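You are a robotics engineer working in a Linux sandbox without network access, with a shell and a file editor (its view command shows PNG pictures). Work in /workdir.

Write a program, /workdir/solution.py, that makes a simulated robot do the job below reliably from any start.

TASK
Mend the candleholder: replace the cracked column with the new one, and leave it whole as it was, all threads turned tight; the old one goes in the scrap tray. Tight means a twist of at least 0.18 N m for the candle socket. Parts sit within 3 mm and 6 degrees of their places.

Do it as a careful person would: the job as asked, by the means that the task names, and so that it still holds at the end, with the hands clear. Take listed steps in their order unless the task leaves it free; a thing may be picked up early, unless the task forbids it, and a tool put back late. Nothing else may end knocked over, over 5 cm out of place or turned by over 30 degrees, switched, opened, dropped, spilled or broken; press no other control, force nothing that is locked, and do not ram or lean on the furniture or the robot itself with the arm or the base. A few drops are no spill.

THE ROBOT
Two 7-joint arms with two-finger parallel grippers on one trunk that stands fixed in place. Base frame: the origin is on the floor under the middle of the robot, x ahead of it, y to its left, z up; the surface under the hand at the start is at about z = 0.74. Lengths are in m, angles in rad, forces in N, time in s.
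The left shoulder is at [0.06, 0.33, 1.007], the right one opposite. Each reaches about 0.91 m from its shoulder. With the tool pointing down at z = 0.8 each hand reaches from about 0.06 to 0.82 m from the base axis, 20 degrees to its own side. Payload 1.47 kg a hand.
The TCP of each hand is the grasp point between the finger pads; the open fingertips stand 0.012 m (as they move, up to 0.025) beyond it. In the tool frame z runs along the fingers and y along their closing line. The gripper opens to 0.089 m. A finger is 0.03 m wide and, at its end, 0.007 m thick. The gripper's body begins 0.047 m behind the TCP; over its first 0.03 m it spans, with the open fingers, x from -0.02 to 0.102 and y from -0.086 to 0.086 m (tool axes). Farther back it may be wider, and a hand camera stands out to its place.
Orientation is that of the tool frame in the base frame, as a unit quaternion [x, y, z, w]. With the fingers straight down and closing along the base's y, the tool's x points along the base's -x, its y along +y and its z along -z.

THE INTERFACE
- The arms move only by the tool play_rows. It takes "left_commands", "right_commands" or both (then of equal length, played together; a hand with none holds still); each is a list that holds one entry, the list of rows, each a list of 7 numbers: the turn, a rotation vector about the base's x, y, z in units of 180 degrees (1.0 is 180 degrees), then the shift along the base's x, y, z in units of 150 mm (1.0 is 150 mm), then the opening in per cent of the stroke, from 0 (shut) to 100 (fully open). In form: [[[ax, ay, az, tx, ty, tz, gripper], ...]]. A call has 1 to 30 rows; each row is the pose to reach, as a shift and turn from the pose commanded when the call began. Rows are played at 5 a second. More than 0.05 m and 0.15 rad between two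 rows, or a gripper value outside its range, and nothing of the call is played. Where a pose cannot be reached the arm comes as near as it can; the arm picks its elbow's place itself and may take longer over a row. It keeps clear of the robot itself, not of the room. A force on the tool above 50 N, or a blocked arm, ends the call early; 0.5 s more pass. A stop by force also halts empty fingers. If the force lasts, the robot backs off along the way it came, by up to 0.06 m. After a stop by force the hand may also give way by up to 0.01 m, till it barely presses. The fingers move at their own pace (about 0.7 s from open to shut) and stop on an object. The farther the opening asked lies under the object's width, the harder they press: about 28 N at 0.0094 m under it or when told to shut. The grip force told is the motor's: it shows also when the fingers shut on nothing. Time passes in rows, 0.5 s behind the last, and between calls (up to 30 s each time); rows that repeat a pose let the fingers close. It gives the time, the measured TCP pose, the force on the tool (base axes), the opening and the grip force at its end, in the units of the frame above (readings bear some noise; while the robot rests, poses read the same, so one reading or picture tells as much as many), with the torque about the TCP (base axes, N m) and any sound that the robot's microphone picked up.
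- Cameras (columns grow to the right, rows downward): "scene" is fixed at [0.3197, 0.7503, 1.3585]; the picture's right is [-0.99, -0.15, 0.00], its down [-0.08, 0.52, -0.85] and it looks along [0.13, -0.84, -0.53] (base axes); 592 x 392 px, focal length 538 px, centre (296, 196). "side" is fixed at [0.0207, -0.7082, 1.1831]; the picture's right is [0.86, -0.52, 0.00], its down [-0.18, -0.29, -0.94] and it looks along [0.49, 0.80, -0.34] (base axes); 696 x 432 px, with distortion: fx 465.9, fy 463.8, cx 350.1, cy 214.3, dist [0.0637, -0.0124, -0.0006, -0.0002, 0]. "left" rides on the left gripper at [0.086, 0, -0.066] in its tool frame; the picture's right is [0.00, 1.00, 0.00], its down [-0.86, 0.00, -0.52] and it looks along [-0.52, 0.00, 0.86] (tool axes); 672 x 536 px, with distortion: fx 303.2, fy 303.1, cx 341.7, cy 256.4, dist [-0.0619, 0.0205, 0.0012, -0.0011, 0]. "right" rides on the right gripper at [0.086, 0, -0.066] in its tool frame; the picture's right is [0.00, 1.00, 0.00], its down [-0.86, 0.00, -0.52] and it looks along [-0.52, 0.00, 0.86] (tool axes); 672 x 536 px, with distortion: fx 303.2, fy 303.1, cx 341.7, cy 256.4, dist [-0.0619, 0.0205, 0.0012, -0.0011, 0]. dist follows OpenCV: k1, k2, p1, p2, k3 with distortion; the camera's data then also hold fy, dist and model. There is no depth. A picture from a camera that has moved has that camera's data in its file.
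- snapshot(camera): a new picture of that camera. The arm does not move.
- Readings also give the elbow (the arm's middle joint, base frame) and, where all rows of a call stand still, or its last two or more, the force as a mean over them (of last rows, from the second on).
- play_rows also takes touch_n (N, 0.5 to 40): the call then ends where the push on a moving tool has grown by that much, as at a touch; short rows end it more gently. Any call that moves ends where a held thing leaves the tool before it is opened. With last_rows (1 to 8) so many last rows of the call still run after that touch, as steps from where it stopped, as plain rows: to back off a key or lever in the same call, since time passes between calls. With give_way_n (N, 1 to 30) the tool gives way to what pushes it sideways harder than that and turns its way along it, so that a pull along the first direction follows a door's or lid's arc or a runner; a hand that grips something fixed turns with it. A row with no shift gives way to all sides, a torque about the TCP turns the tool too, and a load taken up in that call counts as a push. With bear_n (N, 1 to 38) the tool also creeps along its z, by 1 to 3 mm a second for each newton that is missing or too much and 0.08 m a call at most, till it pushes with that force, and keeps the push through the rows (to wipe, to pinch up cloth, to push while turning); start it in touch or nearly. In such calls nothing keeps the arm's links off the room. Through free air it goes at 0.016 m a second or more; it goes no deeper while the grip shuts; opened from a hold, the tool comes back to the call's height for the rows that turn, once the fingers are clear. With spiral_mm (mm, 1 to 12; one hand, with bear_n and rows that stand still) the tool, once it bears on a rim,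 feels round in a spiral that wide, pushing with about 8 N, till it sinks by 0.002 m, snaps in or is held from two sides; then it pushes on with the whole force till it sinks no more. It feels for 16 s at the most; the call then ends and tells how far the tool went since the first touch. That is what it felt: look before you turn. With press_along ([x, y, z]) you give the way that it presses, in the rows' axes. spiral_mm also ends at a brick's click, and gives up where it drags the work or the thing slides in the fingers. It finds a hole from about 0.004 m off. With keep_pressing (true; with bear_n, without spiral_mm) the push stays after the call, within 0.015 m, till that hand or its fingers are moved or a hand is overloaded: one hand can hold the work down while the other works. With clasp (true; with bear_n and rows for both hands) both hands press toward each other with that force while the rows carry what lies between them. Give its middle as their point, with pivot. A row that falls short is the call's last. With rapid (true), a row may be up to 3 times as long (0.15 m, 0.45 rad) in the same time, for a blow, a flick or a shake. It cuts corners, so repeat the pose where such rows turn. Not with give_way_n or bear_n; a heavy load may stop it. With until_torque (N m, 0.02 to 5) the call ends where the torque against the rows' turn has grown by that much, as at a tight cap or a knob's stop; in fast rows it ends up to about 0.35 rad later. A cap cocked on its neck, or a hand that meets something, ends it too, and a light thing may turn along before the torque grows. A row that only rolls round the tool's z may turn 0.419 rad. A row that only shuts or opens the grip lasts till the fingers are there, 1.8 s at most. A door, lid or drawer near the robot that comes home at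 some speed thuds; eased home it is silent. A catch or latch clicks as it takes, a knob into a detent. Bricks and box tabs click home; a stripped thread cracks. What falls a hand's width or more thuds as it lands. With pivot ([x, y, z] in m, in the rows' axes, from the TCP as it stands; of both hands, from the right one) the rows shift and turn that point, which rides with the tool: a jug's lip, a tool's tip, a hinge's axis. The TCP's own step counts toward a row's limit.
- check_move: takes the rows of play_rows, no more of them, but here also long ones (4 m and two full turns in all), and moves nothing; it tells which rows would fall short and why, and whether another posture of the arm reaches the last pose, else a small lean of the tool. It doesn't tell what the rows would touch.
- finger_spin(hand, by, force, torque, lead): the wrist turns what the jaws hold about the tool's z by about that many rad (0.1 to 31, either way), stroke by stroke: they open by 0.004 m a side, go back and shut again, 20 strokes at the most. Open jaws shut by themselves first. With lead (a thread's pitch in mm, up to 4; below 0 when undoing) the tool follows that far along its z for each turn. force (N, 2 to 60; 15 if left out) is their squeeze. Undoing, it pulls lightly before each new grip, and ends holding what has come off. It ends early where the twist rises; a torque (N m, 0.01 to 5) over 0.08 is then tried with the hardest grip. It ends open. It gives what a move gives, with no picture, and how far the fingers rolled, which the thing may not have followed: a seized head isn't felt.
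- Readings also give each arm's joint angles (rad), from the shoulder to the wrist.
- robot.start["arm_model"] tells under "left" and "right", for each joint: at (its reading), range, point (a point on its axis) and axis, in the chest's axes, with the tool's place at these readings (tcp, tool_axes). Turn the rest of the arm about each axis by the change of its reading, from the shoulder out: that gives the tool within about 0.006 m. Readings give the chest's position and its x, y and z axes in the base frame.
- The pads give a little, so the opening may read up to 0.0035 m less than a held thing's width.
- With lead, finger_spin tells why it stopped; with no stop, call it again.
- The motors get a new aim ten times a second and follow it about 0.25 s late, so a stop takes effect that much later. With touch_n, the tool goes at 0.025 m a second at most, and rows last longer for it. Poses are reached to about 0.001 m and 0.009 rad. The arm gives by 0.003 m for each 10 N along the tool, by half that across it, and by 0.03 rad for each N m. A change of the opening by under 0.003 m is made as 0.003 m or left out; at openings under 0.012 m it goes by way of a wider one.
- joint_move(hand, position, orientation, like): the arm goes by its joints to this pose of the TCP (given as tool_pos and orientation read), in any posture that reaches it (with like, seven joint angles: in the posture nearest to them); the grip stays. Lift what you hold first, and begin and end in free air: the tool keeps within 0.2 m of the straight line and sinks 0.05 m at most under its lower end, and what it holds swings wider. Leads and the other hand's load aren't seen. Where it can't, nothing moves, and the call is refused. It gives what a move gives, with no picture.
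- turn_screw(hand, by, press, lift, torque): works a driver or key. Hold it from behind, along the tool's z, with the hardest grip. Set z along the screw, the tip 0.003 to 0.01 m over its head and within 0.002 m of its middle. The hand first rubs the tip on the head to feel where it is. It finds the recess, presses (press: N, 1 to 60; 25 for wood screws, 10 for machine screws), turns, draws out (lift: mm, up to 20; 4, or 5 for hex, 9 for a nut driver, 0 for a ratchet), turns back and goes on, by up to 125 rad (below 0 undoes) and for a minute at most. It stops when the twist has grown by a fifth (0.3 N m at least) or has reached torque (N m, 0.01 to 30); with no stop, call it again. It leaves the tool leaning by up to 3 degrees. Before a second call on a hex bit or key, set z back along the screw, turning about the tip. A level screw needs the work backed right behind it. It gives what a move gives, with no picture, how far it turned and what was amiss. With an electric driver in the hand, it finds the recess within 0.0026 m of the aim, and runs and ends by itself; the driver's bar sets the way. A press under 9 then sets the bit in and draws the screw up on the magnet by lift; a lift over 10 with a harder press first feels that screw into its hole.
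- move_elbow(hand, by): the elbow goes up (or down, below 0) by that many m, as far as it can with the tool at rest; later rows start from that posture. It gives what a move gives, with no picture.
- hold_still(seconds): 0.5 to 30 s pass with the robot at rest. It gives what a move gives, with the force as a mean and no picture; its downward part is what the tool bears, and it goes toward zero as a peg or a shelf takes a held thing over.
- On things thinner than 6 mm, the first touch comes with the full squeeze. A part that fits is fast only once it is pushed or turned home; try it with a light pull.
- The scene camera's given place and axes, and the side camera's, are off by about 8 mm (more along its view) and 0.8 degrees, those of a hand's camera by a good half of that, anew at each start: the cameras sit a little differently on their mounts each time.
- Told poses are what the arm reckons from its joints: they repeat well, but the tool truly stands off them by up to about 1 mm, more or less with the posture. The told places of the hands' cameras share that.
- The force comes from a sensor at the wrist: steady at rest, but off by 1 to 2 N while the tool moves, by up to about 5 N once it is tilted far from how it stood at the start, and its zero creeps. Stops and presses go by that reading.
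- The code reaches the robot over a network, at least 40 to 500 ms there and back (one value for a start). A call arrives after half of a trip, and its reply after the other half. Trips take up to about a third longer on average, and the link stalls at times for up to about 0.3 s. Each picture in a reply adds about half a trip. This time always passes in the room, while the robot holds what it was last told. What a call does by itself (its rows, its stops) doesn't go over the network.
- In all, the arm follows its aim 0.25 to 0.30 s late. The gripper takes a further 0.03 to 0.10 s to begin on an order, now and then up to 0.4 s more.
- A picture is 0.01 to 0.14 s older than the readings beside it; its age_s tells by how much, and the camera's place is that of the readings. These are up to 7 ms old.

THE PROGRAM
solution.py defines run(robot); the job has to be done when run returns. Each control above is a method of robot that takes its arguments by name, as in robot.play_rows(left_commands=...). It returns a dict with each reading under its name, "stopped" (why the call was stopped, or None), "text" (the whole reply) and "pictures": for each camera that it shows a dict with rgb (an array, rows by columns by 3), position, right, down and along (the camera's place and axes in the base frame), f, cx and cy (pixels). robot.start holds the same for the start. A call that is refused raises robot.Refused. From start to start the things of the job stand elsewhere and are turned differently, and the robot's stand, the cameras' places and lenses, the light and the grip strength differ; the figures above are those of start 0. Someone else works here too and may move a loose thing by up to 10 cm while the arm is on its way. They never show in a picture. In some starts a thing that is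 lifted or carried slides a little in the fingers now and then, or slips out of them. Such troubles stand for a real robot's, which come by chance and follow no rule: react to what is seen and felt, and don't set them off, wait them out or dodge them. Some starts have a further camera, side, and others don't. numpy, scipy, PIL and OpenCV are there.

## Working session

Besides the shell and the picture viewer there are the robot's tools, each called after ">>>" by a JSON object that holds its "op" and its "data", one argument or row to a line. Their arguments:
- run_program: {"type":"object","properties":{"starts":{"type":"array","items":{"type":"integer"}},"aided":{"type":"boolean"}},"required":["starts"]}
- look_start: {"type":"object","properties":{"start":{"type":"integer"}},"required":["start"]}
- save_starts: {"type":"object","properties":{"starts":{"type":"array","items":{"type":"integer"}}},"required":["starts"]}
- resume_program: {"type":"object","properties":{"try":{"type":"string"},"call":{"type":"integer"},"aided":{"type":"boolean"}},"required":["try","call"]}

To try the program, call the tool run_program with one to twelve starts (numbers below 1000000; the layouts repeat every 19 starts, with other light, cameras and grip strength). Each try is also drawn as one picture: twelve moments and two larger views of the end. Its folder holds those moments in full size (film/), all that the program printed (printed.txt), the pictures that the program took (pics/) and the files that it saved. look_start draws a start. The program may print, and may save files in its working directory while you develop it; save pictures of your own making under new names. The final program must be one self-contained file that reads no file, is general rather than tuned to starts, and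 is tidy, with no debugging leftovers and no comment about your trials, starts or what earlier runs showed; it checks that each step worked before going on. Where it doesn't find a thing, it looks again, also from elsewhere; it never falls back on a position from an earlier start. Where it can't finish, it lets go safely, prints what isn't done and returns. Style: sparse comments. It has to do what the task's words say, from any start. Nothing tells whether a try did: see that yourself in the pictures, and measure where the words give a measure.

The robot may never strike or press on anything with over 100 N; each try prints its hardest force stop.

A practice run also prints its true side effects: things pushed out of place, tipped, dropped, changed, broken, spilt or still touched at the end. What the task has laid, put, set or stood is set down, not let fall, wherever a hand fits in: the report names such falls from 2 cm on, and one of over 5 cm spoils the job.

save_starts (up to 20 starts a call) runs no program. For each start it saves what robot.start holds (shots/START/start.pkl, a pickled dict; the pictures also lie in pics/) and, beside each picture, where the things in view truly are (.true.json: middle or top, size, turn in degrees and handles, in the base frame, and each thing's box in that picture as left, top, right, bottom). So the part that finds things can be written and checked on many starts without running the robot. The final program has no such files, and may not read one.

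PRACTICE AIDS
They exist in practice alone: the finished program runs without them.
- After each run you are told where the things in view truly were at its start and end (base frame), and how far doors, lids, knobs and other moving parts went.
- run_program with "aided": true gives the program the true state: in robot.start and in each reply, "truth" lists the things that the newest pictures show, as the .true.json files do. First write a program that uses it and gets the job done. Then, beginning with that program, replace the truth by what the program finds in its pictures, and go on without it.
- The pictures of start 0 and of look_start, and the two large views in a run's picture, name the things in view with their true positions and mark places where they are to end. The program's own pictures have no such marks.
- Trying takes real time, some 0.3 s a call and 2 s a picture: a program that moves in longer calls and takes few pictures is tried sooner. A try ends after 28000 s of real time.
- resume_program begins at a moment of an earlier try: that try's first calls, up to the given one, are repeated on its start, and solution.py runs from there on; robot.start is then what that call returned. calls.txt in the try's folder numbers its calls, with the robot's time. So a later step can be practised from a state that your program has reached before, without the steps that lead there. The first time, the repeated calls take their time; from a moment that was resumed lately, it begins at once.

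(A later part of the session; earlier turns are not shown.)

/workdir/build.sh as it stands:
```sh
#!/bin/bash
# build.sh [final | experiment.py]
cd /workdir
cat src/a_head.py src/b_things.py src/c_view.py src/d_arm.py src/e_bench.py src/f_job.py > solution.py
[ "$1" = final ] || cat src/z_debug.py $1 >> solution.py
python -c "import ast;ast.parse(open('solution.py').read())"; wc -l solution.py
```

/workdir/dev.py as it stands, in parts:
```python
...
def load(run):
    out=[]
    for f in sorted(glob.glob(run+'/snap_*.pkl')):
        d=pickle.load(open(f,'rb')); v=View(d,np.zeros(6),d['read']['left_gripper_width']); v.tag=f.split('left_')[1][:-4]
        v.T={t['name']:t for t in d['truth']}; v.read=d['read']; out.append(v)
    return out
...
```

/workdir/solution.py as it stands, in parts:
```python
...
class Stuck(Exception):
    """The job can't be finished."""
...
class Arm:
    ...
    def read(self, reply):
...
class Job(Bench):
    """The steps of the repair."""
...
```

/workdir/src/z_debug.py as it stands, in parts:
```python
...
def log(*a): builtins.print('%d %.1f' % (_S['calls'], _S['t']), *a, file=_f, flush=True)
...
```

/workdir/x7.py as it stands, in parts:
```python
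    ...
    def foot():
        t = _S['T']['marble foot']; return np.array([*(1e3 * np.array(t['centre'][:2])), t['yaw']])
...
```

View /workdir/v/slip107.jpg

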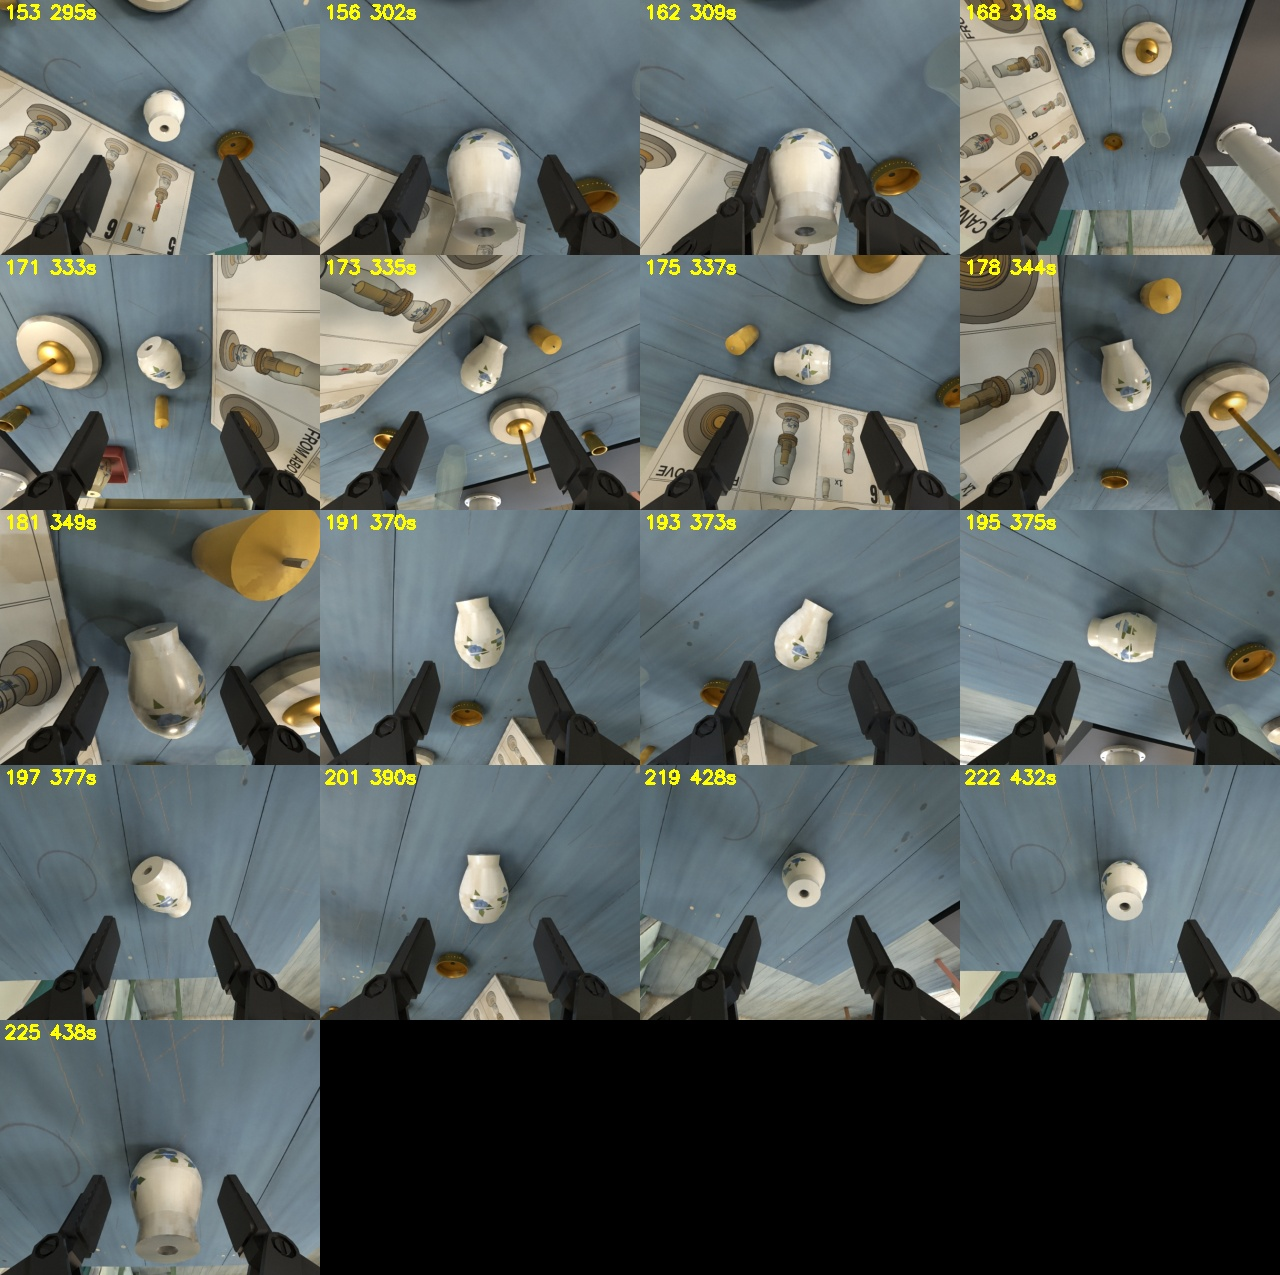

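>>> {"op": "run_program", "data": {
  "starts": [112,113,114,115,116,117,118,5001,77777,250013,640020,901234],
  "aided": false
}}

```text
start 112: the program ran to its end; ended at 635 s after 329 calls; force stops 0; side effects: none; picture: runs/034_start112/film.png
truly, at the start (base frame, m): marble foot middle [0.465, 0.195, 0.796], turned -75.0 degrees; new column middle [0.535, 0.035, 0.775], turned 115.0 degrees; brass gallery middle [0.465, 0.195, 0.846], turned -75.0 degrees; beeswax stub middle [0.465, 0.195, 0.889], turned -75.0 degrees; glass chimney middle [0.465, 0.195, 0.902], turned -75.0 degrees; candle socket middle [0.465, 0.195, 0.862], turned -75.0 degrees; cracked column middle [0.465, 0.195, 0.803], turned -75.0 degrees; lamp scrap top [0.43, -0.22, 0.744], turned -90.0 degrees; scrap tray middle [0.43, -0.22, 0.754], turned -90.0 degrees; leaflet middle [0.729, 0.143, 0.873], turned -78.0 degrees
truly, at the end (base frame, m): marble foot middle [0.465, 0.195, 0.796], turned -75.0 degrees; new column middle [0.465, 0.195, 0.803], turned 115.0 degrees; brass gallery middle [0.464, 0.195, 0.846], turned -75.0 degrees; beeswax stub middle [0.465, 0.195, 0.889], turned -76.0 degrees; glass chimney middle [0.465, 0.196, 0.902], turned -75.0 degrees; candle socket middle [0.465, 0.195, 0.862], turned 168.0 degrees; cracked column middle [0.427, -0.219, 0.779], turned -75.0 degrees; lamp scrap top [0.43, -0.22, 0.744], turned -90.0 degrees
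Trouble with the candle socket: the fingers did not get round it.
Trouble with the candle socket: it is not where it was.
The candle socket took a twist of 0.31 N m.
The candleholder is mended.

start 113: the program ran to its end; ended at 602 s after 320 calls; force stops 0; side effects: none; picture: runs/034_start113/film.png
truly, at the start (base frame, m): marble foot middle [0.618, 0.159, 0.796], turned -37.0 degrees; new column middle [0.374, 0.035, 0.775], turned 120.0 degrees; brass gallery middle [0.618, 0.159, 0.846], turned -37.0 degrees; beeswax stub middle [0.618, 0.159, 0.889], turned -37.0 degrees; glass chimney middle [0.618, 0.159, 0.902], turned -37.0 degrees; candle socket middle [0.618, 0.159, 0.862], turned -37.0 degrees; cracked column middle [0.618, 0.159, 0.803], turned -37.0 degrees; lamp scrap top [0.445, -0.133, 0.744], turned -110.0 degrees; scrap tray middle [0.445, -0.133, 0.754], turned -110.0 degrees
truly, at the end (base frame, m): marble foot middle [0.614, 0.16, 0.796], turned -32.0 degrees; new column middle [0.614, 0.16, 0.803], turned 124.0 degrees; brass gallery middle [0.614, 0.16, 0.846], turned -33.0 degrees; beeswax stub middle [0.614, 0.161, 0.889], turned -35.0 degrees; glass chimney middle [0.614, 0.161, 0.902], turned -39.0 degrees; candle socket middle [0.614, 0.16, 0.862], turned -145.0 degrees; cracked column middle [0.447, -0.131, 0.779], turned -52.0 degrees; lamp scrap top [0.445, -0.133, 0.744], turned -110.0 degrees
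Trouble with the candle socket: it is not in the fingers.
The candle socket took a twist of 0.30 N m.
The candleholder is mended.

start 114: the program ran to its end; ended at 573 s after 350 calls; force stops 0; side effects: none; picture: runs/034_start114/film.png
truly, at the start (base frame, m): marble foot middle [0.417, 0.191, 0.796], turned -71.0 degrees; new column middle [0.281, 0.152, 0.775], turned 31.0 degrees; brass gallery middle [0.417, 0.191, 0.846], turned -71.0 degrees; beeswax stub middle [0.417, 0.191, 0.889], turned -71.0 degrees; glass chimney middle [0.417, 0.191, 0.902], turned -71.0 degrees; candle socket middle [0.417, 0.191, 0.862], turned -71.0 degrees; cracked column middle [0.417, 0.191, 0.803], turned -71.0 degrees; lamp scrap top [0.38, -0.22, 0.744], turned -90.0 degrees; scrap tray middle [0.38, -0.22, 0.754], turned -90.0 degrees
truly, at the end (base frame, m): marble foot middle [0.416, 0.192, 0.796], turned -67.0 degrees; new column middle [0.416, 0.193, 0.803], turned 29.0 degrees; brass gallery middle [0.416, 0.192, 0.846], turned -68.0 degrees; beeswax stub middle [0.417, 0.192, 0.889], turned -72.0 degrees; glass chimney middle [0.417, 0.192, 0.902], turned -71.0 degrees; candle socket middle [0.416, 0.192, 0.862], turned 145.0 degrees; cracked column middle [0.378, -0.228, 0.779], turned -65.0 degrees; lamp scrap top [0.38, -0.22, 0.744], turned -90.0 degrees; scrap tray middle [0.38, -0.22, 0.754], turned -90.0 degrees
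Trouble with the candle socket: it does not go home.
Trouble with the candle socket: it touched down early.
The candle socket took a twist of 0.31 N m.
The candleholder is mended.

start 115: the program ran to its end; ended at 682 s after 315 calls; force stops 0; side effects: none; picture: runs/034_start115/film.png
truly, at the start (base frame, m): marble foot middle [0.326, 0.03, 0.796], turned -56.0 degrees; new column middle [0.317, -0.222, 0.775], turned -170.0 degrees; brass gallery middle [0.326, 0.03, 0.846], turned -56.0 degrees; beeswax stub middle [0.326, 0.03, 0.889], turned -56.0 degrees; glass chimney middle [0.326, 0.03, 0.902], turned -56.0 degrees; candle socket middle [0.326, 0.03, 0.862], turned -56.0 degrees; cracked column middle [0.326, 0.03, 0.803], turned -56.0 degrees; lamp scrap top [0.504, -0.07, 0.744], turned -18.0 degrees; scrap tray middle [0.504, -0.07, 0.754], turned -18.0 degrees
truly, at the end (base frame, m): marble foot middle [0.327, 0.029, 0.796], turned -58.0 degrees; new column middle [0.328, 0.029, 0.803], turned -171.0 degrees; brass gallery middle [0.327, 0.029, 0.846], turned -60.0 degrees; beeswax stub middle [0.327, 0.029, 0.889], turned -57.0 degrees; glass chimney middle [0.327, 0.03, 0.902], turned -57.0 degrees; candle socket middle [0.327, 0.029, 0.862], turned -174.0 degrees; cracked column middle [0.5, -0.068, 0.779], turned -56.0 degrees; lamp scrap top [0.504, -0.07, 0.744], turned -18.0 degrees
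The candle socket took a twist of 0.35 N m.
The candleholder is mended.

start 116: the program ran to its end; ended at 540 s after 307 calls; force stops 0; side effects: none; picture: runs/034_start116/film.png
truly, at the start (base frame, m): marble foot middle [0.441, 0.143, 0.796], turned -106.0 degrees; new column middle [0.317, 0.036, 0.775], turned -170.0 degrees; brass gallery middle [0.441, 0.143, 0.846], turned -106.0 degrees; beeswax stub middle [0.441, 0.143, 0.889], turned -106.0 degrees; glass chimney middle [0.441, 0.143, 0.902], turned -106.0 degrees; candle socket middle [0.441, 0.143, 0.862], turned -106.0 degrees; cracked column middle [0.441, 0.143, 0.803], turned -106.0 degrees; lamp scrap top [0.38, -0.27, 0.744], turned -90.0 degrees; leaflet middle [0.686, 0.151, 0.873], turned -84.0 degrees
truly, at the end (base frame, m): marble foot middle [0.442, 0.142, 0.796], turned -106.0 degrees; new column middle [0.442, 0.143, 0.803], turned -170.0 degrees; brass gallery middle [0.442, 0.143, 0.846], turned -106.0 degrees; beeswax stub middle [0.442, 0.143, 0.889], turned -106.0 degrees; glass chimney middle [0.442, 0.144, 0.902], turned -106.0 degrees; candle socket middle [0.442, 0.142, 0.862], turned 102.0 degrees; cracked column middle [0.372, -0.259, 0.779], turned -105.0 degrees; lamp scrap top [0.38, -0.27, 0.744], turned -90.0 degrees; scrap tray middle [0.38, -0.27, 0.754], turned -90.0 degrees
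The candle socket took a twist of 0.33 N m.
The candleholder is mended.

start 117: the program ran to its end; ended at 588 s after 328 calls; force stops 0; side effects: none; picture: runs/034_start117/film.png
truly, at the start (base frame, m): marble foot middle [0.363, 0.036, 0.796], turned -96.0 degrees; new column middle [0.483, 0.146, 0.775], turned 120.0 degrees; brass gallery middle [0.363, 0.036, 0.846], turned -96.0 degrees; beeswax stub middle [0.363, 0.036, 0.889], turned -96.0 degrees; glass chimney middle [0.363, 0.036, 0.902], turned -96.0 degrees; candle socket middle [0.363, 0.036, 0.862], turned -96.0 degrees; cracked column middle [0.363, 0.036, 0.803], turned -96.0 degrees; lamp scrap top [0.385, -0.131, 0.744], turned -152.0 degrees; scrap tray middle [0.385, -0.131, 0.754], turned -152.0 degrees
truly, at the end (base frame, m): marble foot middle [0.366, 0.035, 0.796], turned -100.0 degrees; new column middle [0.365, 0.035, 0.803], turned 101.0 degrees; brass gallery middle [0.367, 0.035, 0.846], turned -98.0 degrees; beeswax stub middle [0.366, 0.035, 0.889], turned -97.0 degrees; glass chimney middle [0.367, 0.035, 0.902], turned -88.0 degrees; candle socket middle [0.366, 0.035, 0.862], turned 115.0 degrees; cracked column middle [0.388, -0.132, 0.779], turned -96.0 degrees; lamp scrap top [0.385, -0.131, 0.744], turned -152.0 degrees
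The candle socket took a twist of 0.31 N m.
Trouble with the chimney: it has slid in the fingers.
The candleholder is mended.

start 118: the program ran to its end; ended at 606 s after 312 calls; force stops 0; side effects: none; picture: runs/034_start118/film.png
truly, at the start (base frame, m): marble foot middle [0.386, 0.154, 0.796], turned -168.0 degrees; new column middle [0.47, 0.026, 0.775], turned -154.0 degrees; brass gallery middle [0.386, 0.154, 0.846], turned -168.0 degrees; beeswax stub middle [0.386, 0.154, 0.889], turned -168.0 degrees; glass chimney middle [0.386, 0.154, 0.902], turned -168.0 degrees; candle socket middle [0.386, 0.154, 0.862], turned -168.0 degrees; cracked column middle [0.386, 0.154, 0.803], turned -168.0 degrees; lamp scrap top [0.38, -0.17, 0.744], turned -90.0 degrees; scrap tray middle [0.38, -0.17, 0.754], turned -90.0 degrees; leaflet middle [0.685, 0.14, 0.873], turned -107.0 degrees
truly, at the end (base frame, m): marble foot middle [0.386, 0.152, 0.796], turned -166.0 degrees; new column middle [0.386, 0.152, 0.803], turned -95.0 degrees; brass gallery middle [0.385, 0.151, 0.846], turned -167.0 degrees; beeswax stub middle [0.386, 0.152, 0.889], turned -168.0 degrees; glass chimney middle [0.386, 0.152, 0.902], turned -168.0 degrees; candle socket middle [0.386, 0.152, 0.862], turned 72.0 degrees; cracked column middle [0.38, -0.176, 0.779], turned -165.0 degrees; lamp scrap top [0.38, -0.17, 0.744], turned -90.0 degrees
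The candle socket took a twist of 0.35 N m.
The candleholder is mended.

start 5001: the program ran to its end; ended at 582 s after 313 calls; force stops 0; side effects: none; picture: runs/034_start5001/film.png
truly, at the start (base frame, m): marble foot middle [0.386, 0.154, 0.796], turned -168.0 degrees; new column middle [0.47, 0.026, 0.775], turned -154.0 degrees; brass gallery middle [0.386, 0.154, 0.846], turned -168.0 degrees; beeswax stub middle [0.386, 0.154, 0.889], turned -168.0 degrees; glass chimney middle [0.386, 0.154, 0.902], turned -168.0 degrees; candle socket middle [0.386, 0.154, 0.862], turned -168.0 degrees; cracked column middle [0.386, 0.154, 0.803], turned -168.0 degrees; lamp scrap top [0.38, -0.17, 0.744], turned -90.0 degrees; scrap tray middle [0.38, -0.17, 0.754], turned -90.0 degrees
truly, at the end (base frame, m): marble foot middle [0.387, 0.153, 0.796], turned -168.0 degrees; new column middle [0.387, 0.153, 0.803], turned -95.0 degrees; brass gallery middle [0.387, 0.153, 0.846], turned -168.0 degrees; beeswax stub middle [0.387, 0.154, 0.889], turned -169.0 degrees; glass chimney middle [0.388, 0.154, 0.902], turned -168.0 degrees; candle socket middle [0.387, 0.153, 0.862], turned 36.0 degrees; cracked column middle [0.376, -0.177, 0.779], turned -167.0 degrees; lamp scrap top [0.38, -0.17, 0.744], turned -90.0 degrees
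The candle socket took a twist of 0.37 N m.
The candleholder is mended.

start 77777: the program ran to its end; ended at 651 s after 372 calls; force stops 0; side effects: none; picture: runs/034_start77777/film.png
truly, at the start (base frame, m): marble foot middle [0.559, 0.351, 0.796], turned -122.0 degrees; new column middle [0.554, 0.167, 0.775], turned 120.0 degrees; brass gallery middle [0.559, 0.351, 0.846], turned -122.0 degrees; beeswax stub middle [0.559, 0.351, 0.889], turned -122.0 degrees; glass chimney middle [0.559, 0.351, 0.902], turned -122.0 degrees; candle socket middle [0.559, 0.351, 0.862], turned -122.0 degrees; cracked column middle [0.559, 0.351, 0.803], turned -122.0 degrees; lamp scrap top [0.458, -0.006, 0.744], turned 37.0 degrees; scrap tray middle [0.458, -0.006, 0.754], turned 37.0 degrees
truly, at the end (base frame, m): marble foot middle [0.559, 0.351, 0.796], turned -123.0 degrees; new column middle [0.559, 0.35, 0.803], turned 124.0 degrees; brass gallery middle [0.558, 0.35, 0.846], turned -123.0 degrees; beeswax stub middle [0.559, 0.351, 0.889], turned -123.0 degrees; glass chimney middle [0.559, 0.351, 0.902], turned -122.0 degrees; candle socket middle [0.559, 0.351, 0.862], turned -179.0 degrees; cracked column middle [0.46, -0.008, 0.779], turned -127.0 degrees; lamp scrap top [0.458, -0.006, 0.744], turned 37.0 degrees
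Trouble with the candle socket: it is not in the fingers.
The candle socket took a twist of 0.33 N m.
The candleholder is mended.

start 250013: the program ran to its end; ended at 654 s after 335 calls; force stops 0; side effects: none; picture: runs/034_start250013/film.png
truly, at the start (base frame, m): marble foot middle [0.517, 0.031, 0.796], turned -102.0 degrees; new column middle [0.399, -0.058, 0.775], turned -121.0 degrees; brass gallery middle [0.517, 0.031, 0.846], turned -102.0 degrees; beeswax stub middle [0.517, 0.031, 0.889], turned -102.0 degrees; glass chimney middle [0.517, 0.031, 0.902], turned -102.0 degrees; candle socket middle [0.517, 0.031, 0.862], turned -102.0 degrees; cracked column middle [0.517, 0.031, 0.803], turned -102.0 degrees; lamp scrap top [0.43, -0.27, 0.744], turned -90.0 degrees; scrap tray middle [0.43, -0.27, 0.754], turned -90.0 degrees
truly, at the end (base frame, m): marble foot middle [0.517, 0.031, 0.796], turned -102.0 degrees; new column middle [0.517, 0.031, 0.803], turned -121.0 degrees; brass gallery middle [0.516, 0.031, 0.846], turned 152.0 degrees; beeswax stub middle [0.517, 0.031, 0.889], turned -102.0 degrees; glass chimney middle [0.517, 0.032, 0.902], turned -102.0 degrees; candle socket middle [0.517, 0.031, 0.862], turned 98.0 degrees; cracked column middle [0.428, -0.263, 0.779], turned -103.0 degrees; lamp scrap top [0.43, -0.27, 0.744], turned -90.0 degrees; scrap tray middle [0.43, -0.27, 0.754], turned -90.0 degrees
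The candle socket took a twist of 0.39 N m.
The candleholder is mended.

start 640020: the program ran to its end; ended at 647 s after 323 calls; force stops 0; side effects: none; picture: runs/034_start640020/film.png
truly, at the start (base frame, m): marble foot middle [0.372, 0.162, 0.796], turned -82.0 degrees; new column middle [0.448, 0.004, 0.775], turned -128.0 degrees; brass gallery middle [0.372, 0.162, 0.846], turned -82.0 degrees; beeswax stub middle [0.372, 0.162, 0.889], turned -82.0 degrees; glass chimney middle [0.372, 0.162, 0.902], turned -82.0 degrees; candle socket middle [0.372, 0.162, 0.862], turned -82.0 degrees; cracked column middle [0.372, 0.162, 0.803], turned -82.0 degrees; lamp scrap top [0.38, -0.17, 0.744], turned -90.0 degrees; scrap tray middle [0.38, -0.17, 0.754], turned -90.0 degrees
truly, at the end (base frame, m): marble foot middle [0.373, 0.161, 0.796], turned -83.0 degrees; new column middle [0.373, 0.161, 0.803], turned -129.0 degrees; brass gallery middle [0.373, 0.162, 0.846], turned -67.0 degrees; beeswax stub middle [0.373, 0.161, 0.889], turned -81.0 degrees; glass chimney middle [0.373, 0.162, 0.902], turned -84.0 degrees; candle socket middle [0.373, 0.161, 0.862], turned -93.0 degrees; cracked column middle [0.381, -0.175, 0.779], turned -82.0 degrees; lamp scrap top [0.38, -0.17, 0.744], turned -90.0 degrees
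The candle socket took a twist of 0.42 N m.
Trouble with the chimney: things have been moved.
The candleholder is mended.

start 901234: the program ran to its end; ended at 585 s after 342 calls; force stops 0; side effects: none; picture: runs/034_start901234/film.png
truly, at the start (base frame, m): marble foot middle [0.505, 0.253, 0.796], turned -77.0 degrees; new column middle [0.59, -0.052, 0.775], turned 115.0 degrees; brass gallery middle [0.505, 0.253, 0.846], turned -77.0 degrees; beeswax stub middle [0.505, 0.253, 0.889], turned -77.0 degrees; glass chimney middle [0.505, 0.253, 0.902], turned -77.0 degrees; candle socket middle [0.505, 0.253, 0.862], turned -77.0 degrees; cracked column middle [0.505, 0.253, 0.803], turned -77.0 degrees; lamp scrap top [0.53, -0.22, 0.744], turned -90.0 degrees
truly, at the end (base frame, m): marble foot middle [0.504, 0.252, 0.796], turned -72.0 degrees; new column middle [0.505, 0.252, 0.803], turned 117.0 degrees; brass gallery middle [0.504, 0.252, 0.846], turned -50.0 degrees; beeswax stub middle [0.504, 0.252, 0.889], turned -77.0 degrees; glass chimney middle [0.505, 0.252, 0.902], turned -77.0 degrees; candle socket middle [0.504, 0.252, 0.862], turned 145.0 degrees; cracked column middle [0.532, -0.212, 0.779], turned -106.0 degrees; lamp scrap top [0.53, -0.22, 0.744], turned -90.0 degrees
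The candle socket took a twist of 0.39 N m.
The candleholder is mended.
```

```bash
cd /workdir && cmp solution.py final_033.py && echo same
cat > ends.py <<'E'
import glob,json,cv2,numpy as np
def ends(run,places,out):
    tiles=[]
    for s,xy in places.items():
        best=None
        for f in sorted(glob.glob(f'runs/{run}_start{s}/pics/*left.png'))[-2:]:
            j=json.load(open(f[:-4]+'.json'))
            c=np.array([*xy,0.84])-j['position']
            z=c@j['along']; u=c@j['right']/z*j['f']+j['cx']; v=c@j['down']/z*j['f']+j['cy']
            key=(60<u<612 and 60<v<470,np.hypot(c[0],c[1]))
            if best is None or key>best[0]: best=(key,f,u,v)
        im=cv2.copyMakeBorder(cv2.imread(best[1]),200,200,200,200,cv2.BORDER_CONSTANT)
        u,v=int(np.clip(best[2],0,671))+200,int(np.clip(best[3],0,535))+200
        t=cv2.resize(im[v-115:v+115,u-115:u+115],(300,300),interpolation=cv2.INTER_CUBIC)
        cv2.putText(t,str(s),(4,18),0,.6,(0,255,255),2); tiles.append(t)
    cv2.imwrite(out,np.vstack([np.hstack(tiles[i:i+4]) for i in range(0,len(tiles),4)]))
def strip(run,s,out,t0=0,t1=1e9,w=200,cols=8):
    fs=sorted(f for f in glob.glob(f'runs/{run}_start{s}/pics/*.png') if not f.split('/')[-1].startswith('000'))
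    snaps=[c for c in map(str.split,open(f'runs/{run}_start{s}/calls.txt')) if c[-1]=='snapshot']
    tiles=[]
    for c,f in zip(snaps,fs[len(fs)-len(snaps):]):
        if t0<float(c[1])<t1:
            im=cv2.resize(cv2.imread(f),(w,w*4//5),interpolation=cv2.INTER_AREA)
            cv2.putText(im,f'{c[0]} {float(c[1]):.0f}s',(4,14),0,.45,(0,255,255),1); tiles.append(im)
    while len(tiles)%cols: tiles.append(0*tiles[0])
    cv2.imwrite(out,np.vstack([np.hstack(tiles[i:i+cols]) for i in range(0,len(tiles),cols)]))
E
python - <<'E'
exec(open('ends.py').read())
ends('034',{112:(.465,.195),113:(.614,.16),114:(.416,.192),115:(.327,.029),116:(.442,.142),117:(.366,.035),118:(.386,.152),5001:(.387,.153),77777:(.559,.351),250013:(.517,.031),640020:(.373,.161),901234:(.504,.252)},'v/ends034.jpg')
E
```

```text
same
```

View /workdir/runs/034_start113/film.png

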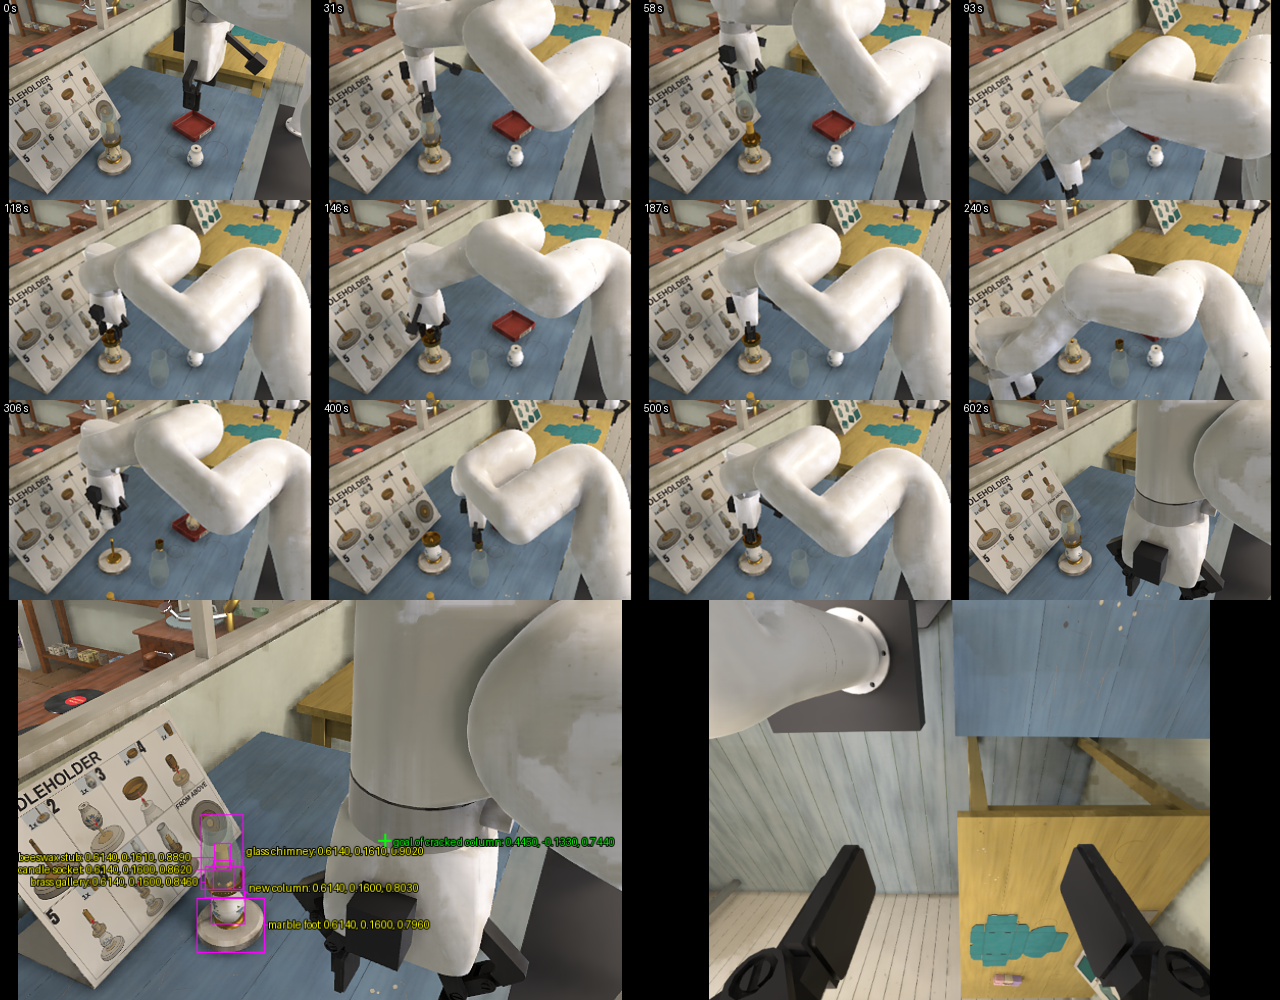

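View /workdir/v/ends034.jpg

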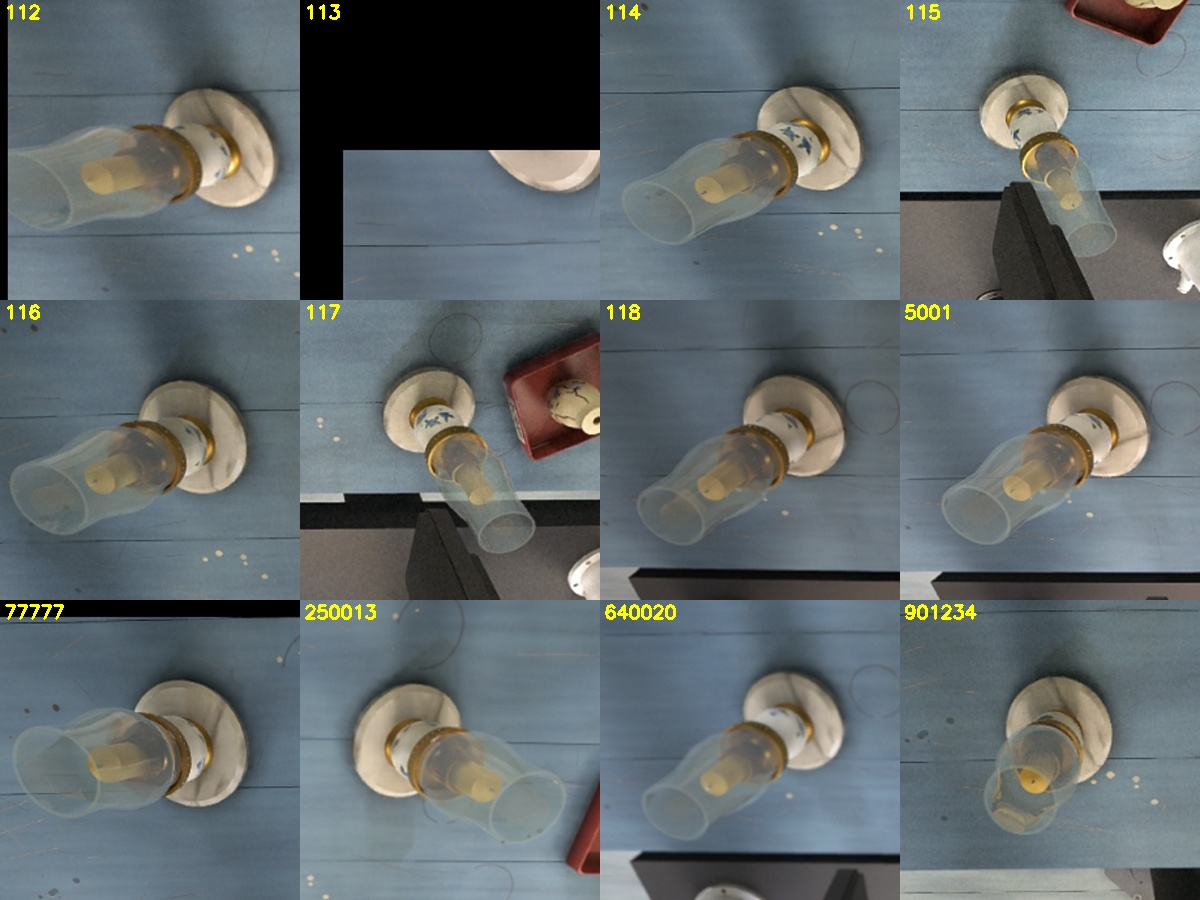

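```bash
cd /workdir && python - <<'E'
exec(open('ends.py').read())
strip('034',112,'v/s112.jpg',350,500,220,7)
strip('034',113,'v/s113.jpg',130,235,260,6)
strip('034',114,'v/s114.jpg',130,470,180,9)
strip('034',77777,'v/s77777.jpg',130,560,170,10)
E
```

```text
(no output)
```

View /workdir/v/s112.jpg

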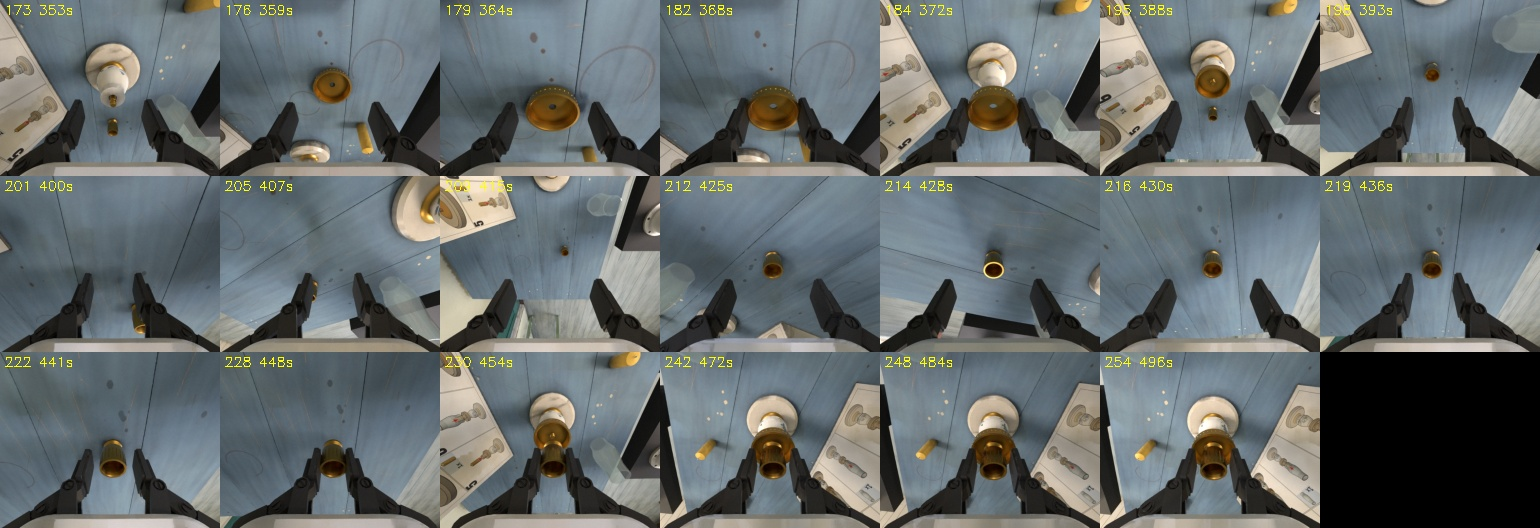

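View /workdir/v/s113.jpg

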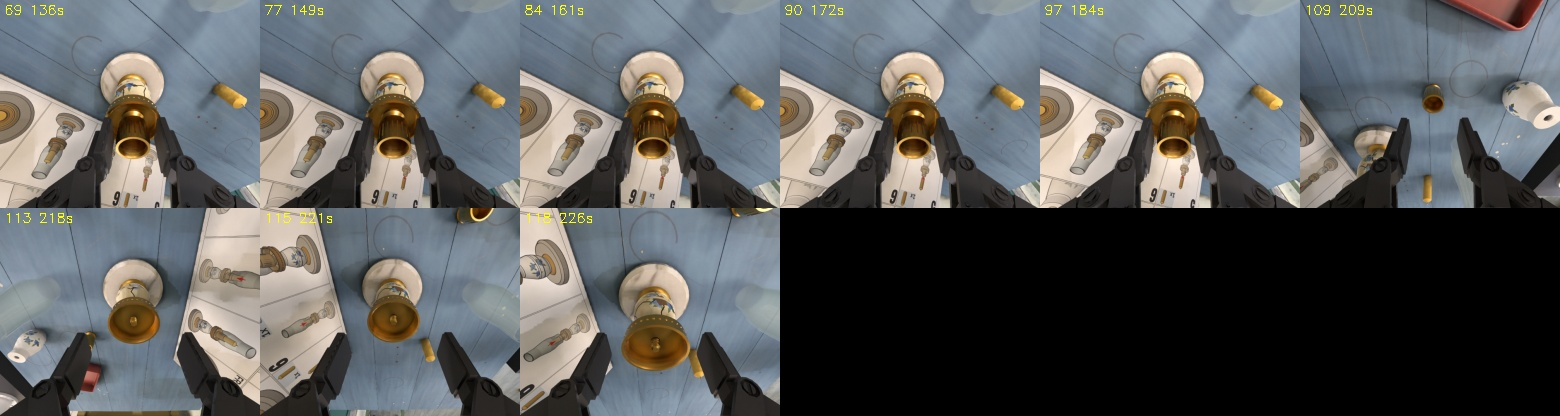

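View /workdir/v/s114.jpg

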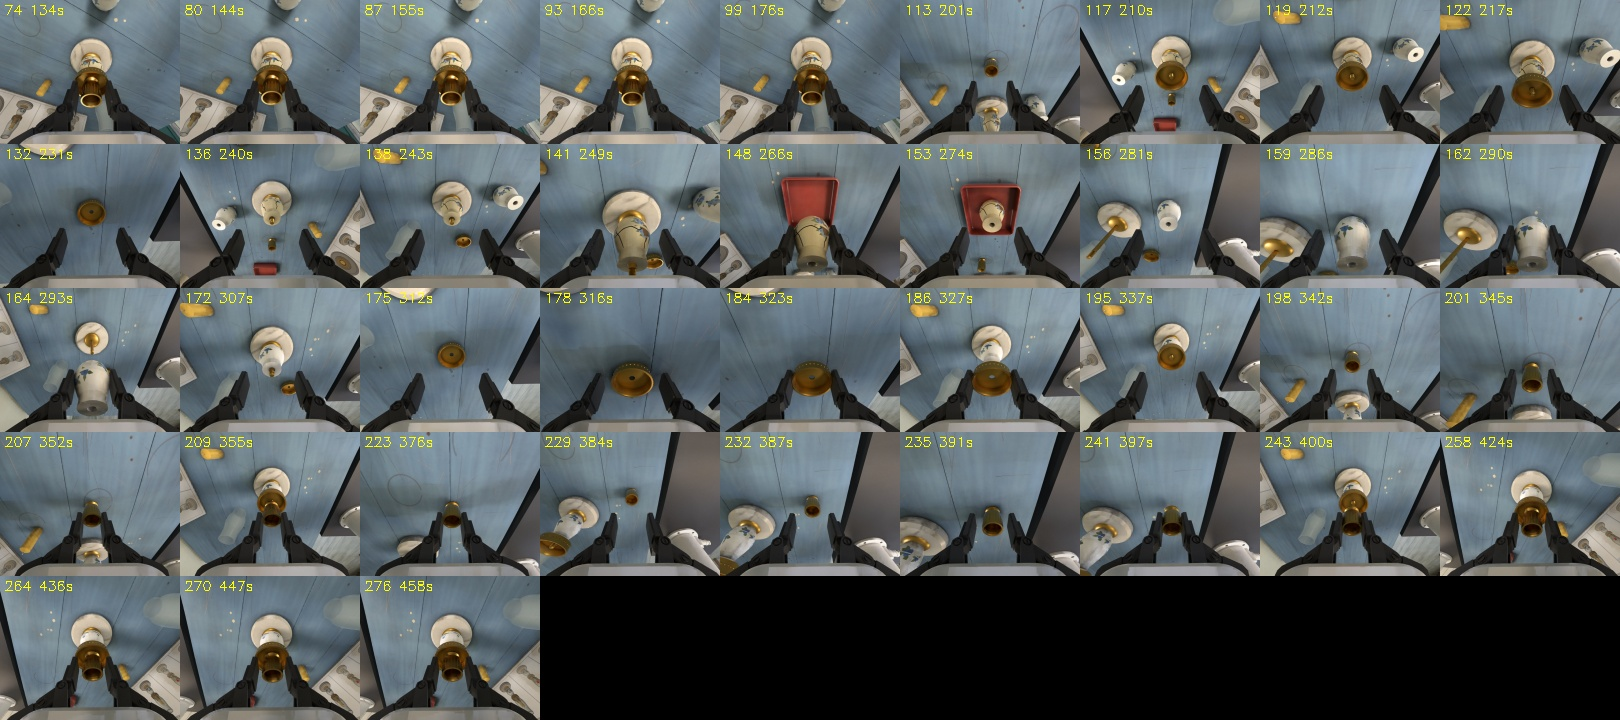

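View /workdir/v/s77777.jpg

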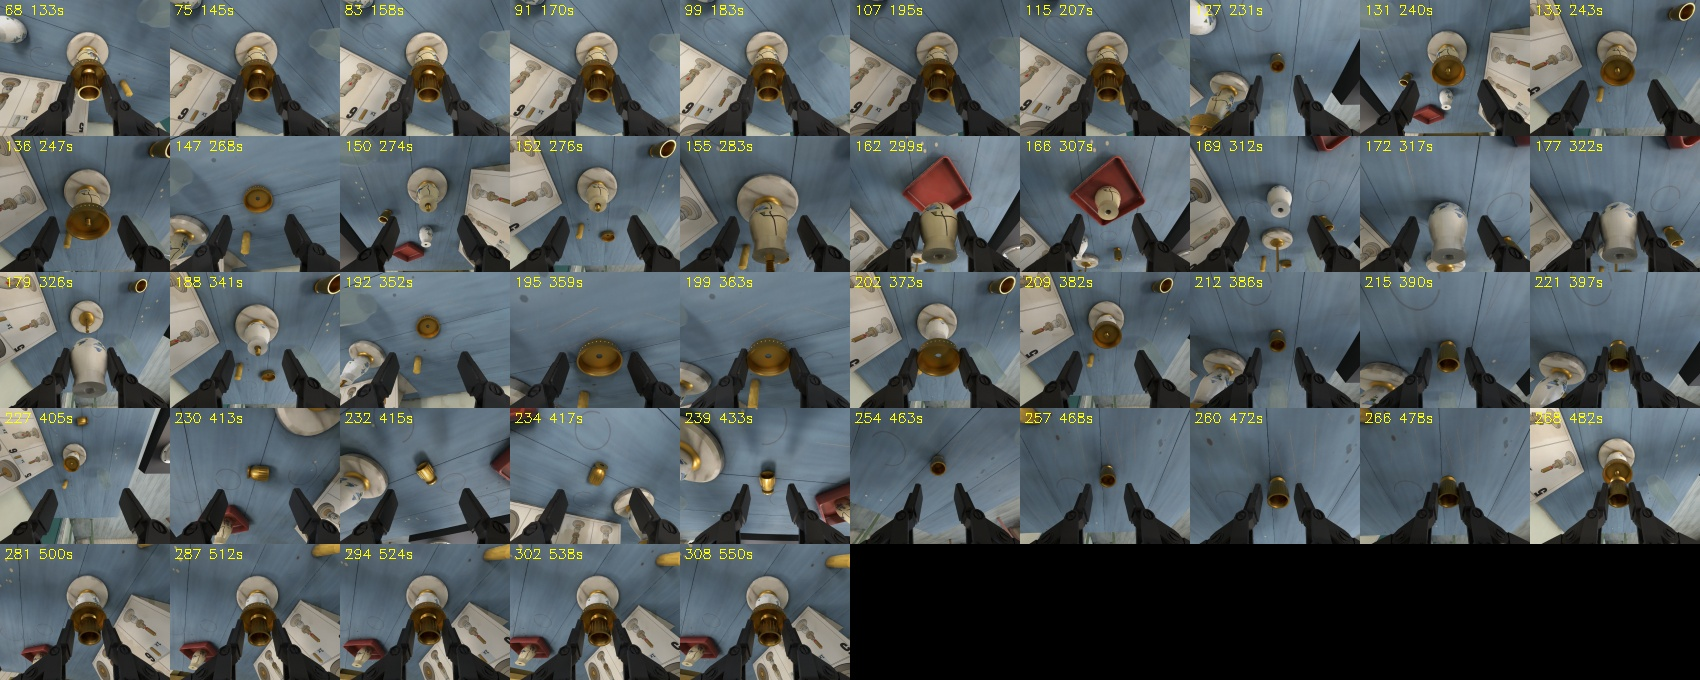

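```bash
cd /workdir && python - <<'E'
exec(open('ends.py').read())
strip('034',113,'v/s113.jpg',385,520,250,6)
E
```

```text
(no output)
```

View /workdir/v/s113.jpg

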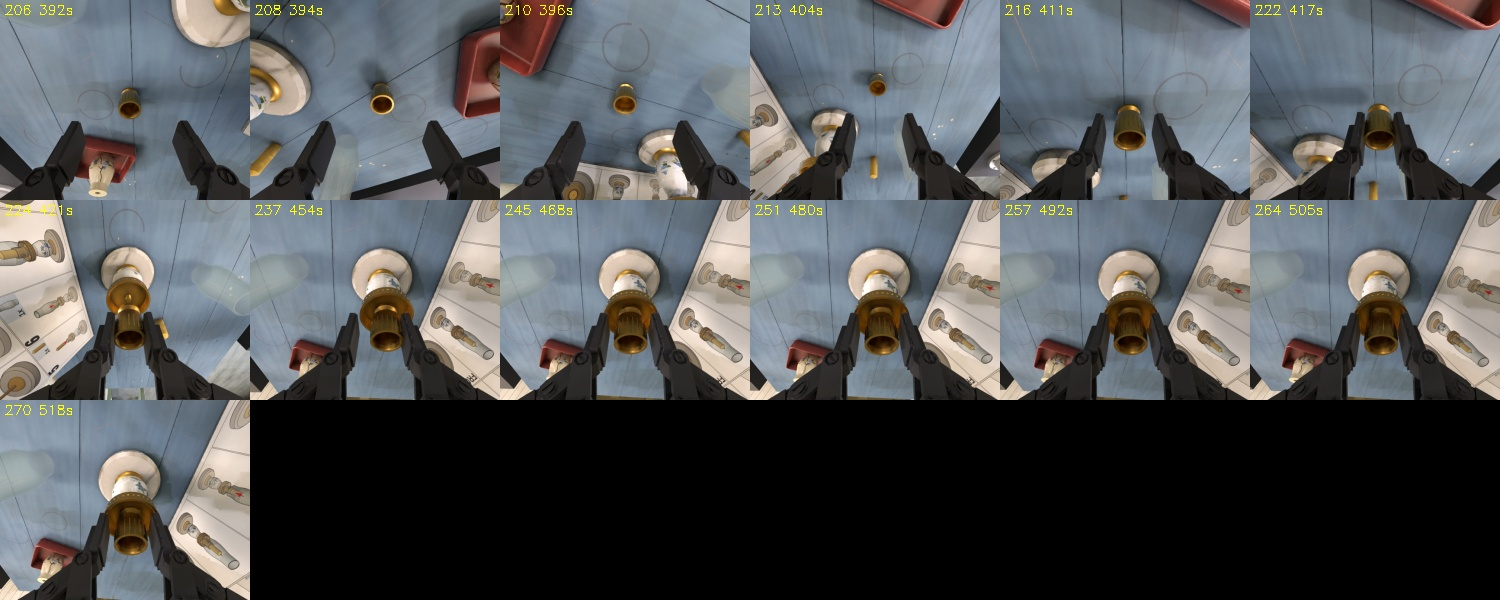

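```bash
cd /workdir && cat > x8.py <<'E'
_once = []
_park, _regrip = Job.park, Job.regrip
def park(self, part):
    if self.foot.base[0] < 0.45 and not _once:
        _once.append(1); raise Stuck('test, holding')
    return _park(self, part)
def regrip(self, *a):
    _regrip(self, *a); raise Stuck('test, gripping')
Job.park, Job.regrip = park, regrip
def print(*a): log('PRINT', *a); builtins.print(*a)
E
./build.sh x8.py
```

```text
1417 solution.py
```

>>> {"op": "run_program", "data": {
  "starts": [100,101],
  "aided": true
}}

```text
start 100: the program ran to its end; ended at 71 s after 32 calls; force stops 0; side effects: none; picture: runs/035_start100/film.png
truly, at the start (base frame, m): marble foot middle [0.372, 0.162, 0.796], turned -82.0 degrees; new column middle [0.448, 0.004, 0.775], turned -128.0 degrees; brass gallery middle [0.372, 0.162, 0.846], turned -82.0 degrees; beeswax stub middle [0.372, 0.162, 0.889], turned -82.0 degrees; glass chimney middle [0.372, 0.162, 0.902], turned -82.0 degrees; candle socket middle [0.372, 0.162, 0.862], turned -82.0 degrees; cracked column middle [0.372, 0.162, 0.803], turned -82.0 degrees; lamp scrap top [0.38, -0.17, 0.744], turned -90.0 degrees; scrap tray middle [0.38, -0.17, 0.754], turned -90.0 degrees
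truly, at the end (base frame, m): marble foot middle [0.372, 0.162, 0.796], turned -82.0 degrees; new column middle [0.448, 0.004, 0.775], turned -128.0 degrees; brass gallery middle [0.372, 0.162, 0.846], turned -82.0 degrees; beeswax stub middle [0.372, 0.162, 0.889], turned -82.0 degrees; glass chimney middle [0.368, 0.335, 0.8], turned -82.0 degrees; candle socket middle [0.372, 0.162, 0.862], turned -82.0 degrees; cracked column middle [0.372, 0.162, 0.803], turned -82.0 degrees
Stopped: test, holding. Not done: take off the chimney; take off the candle; take off the candle socket; take off the gallery; put the cracked column in the tray; fit the new column; fit the gallery; fit the candle socket; fit the candle; fit the chimney
t 71.0 calls 32 pics 9 cpu 7

start 101: the program ran to its end; ended at 133 s after 65 calls; force stops 0; side effects: none; picture: runs/035_start101/film.png
truly, at the start (base frame, m): marble foot middle [0.586, 0.256, 0.796], turned -122.0 degrees; new column middle [0.448, 0.124, 0.775], turned 161.0 degrees; brass gallery middle [0.586, 0.256, 0.846], turned -122.0 degrees; beeswax stub middle [0.586, 0.256, 0.889], turned -122.0 degrees; glass chimney middle [0.586, 0.256, 0.902], turned -122.0 degrees; candle socket middle [0.586, 0.256, 0.862], turned -122.0 degrees; cracked column middle [0.586, 0.256, 0.803], turned -122.0 degrees; lamp scrap top [0.48, -0.17, 0.744], turned -90.0 degrees; scrap tray middle [0.48, -0.17, 0.754], turned -90.0 degrees
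truly, at the end (base frame, m): marble foot middle [0.586, 0.256, 0.796], turned -122.0 degrees; new column middle [0.448, 0.124, 0.775], turned 161.0 degrees; brass gallery middle [0.586, 0.256, 0.846], turned -122.0 degrees; beeswax stub middle [0.657, 0.416, 0.77], turned -137.0 degrees; glass chimney middle [0.417, 0.288, 0.8], turned -122.0 degrees; candle socket middle [0.586, 0.256, 0.862], turned -122.0 degrees; cracked column middle [0.586, 0.256, 0.803], turned -122.0 degrees; lamp scrap top [0.48, -0.17, 0.744], turned -90.0 degrees
Stopped: test, gripping. Not done: take off the candle socket; take off the gallery; put the cracked column in the tray; fit the new column; fit the gallery; fit the candle socket; fit the candle; fit the chimney
t 132.4 calls 65 pics 17 cpu 9
```

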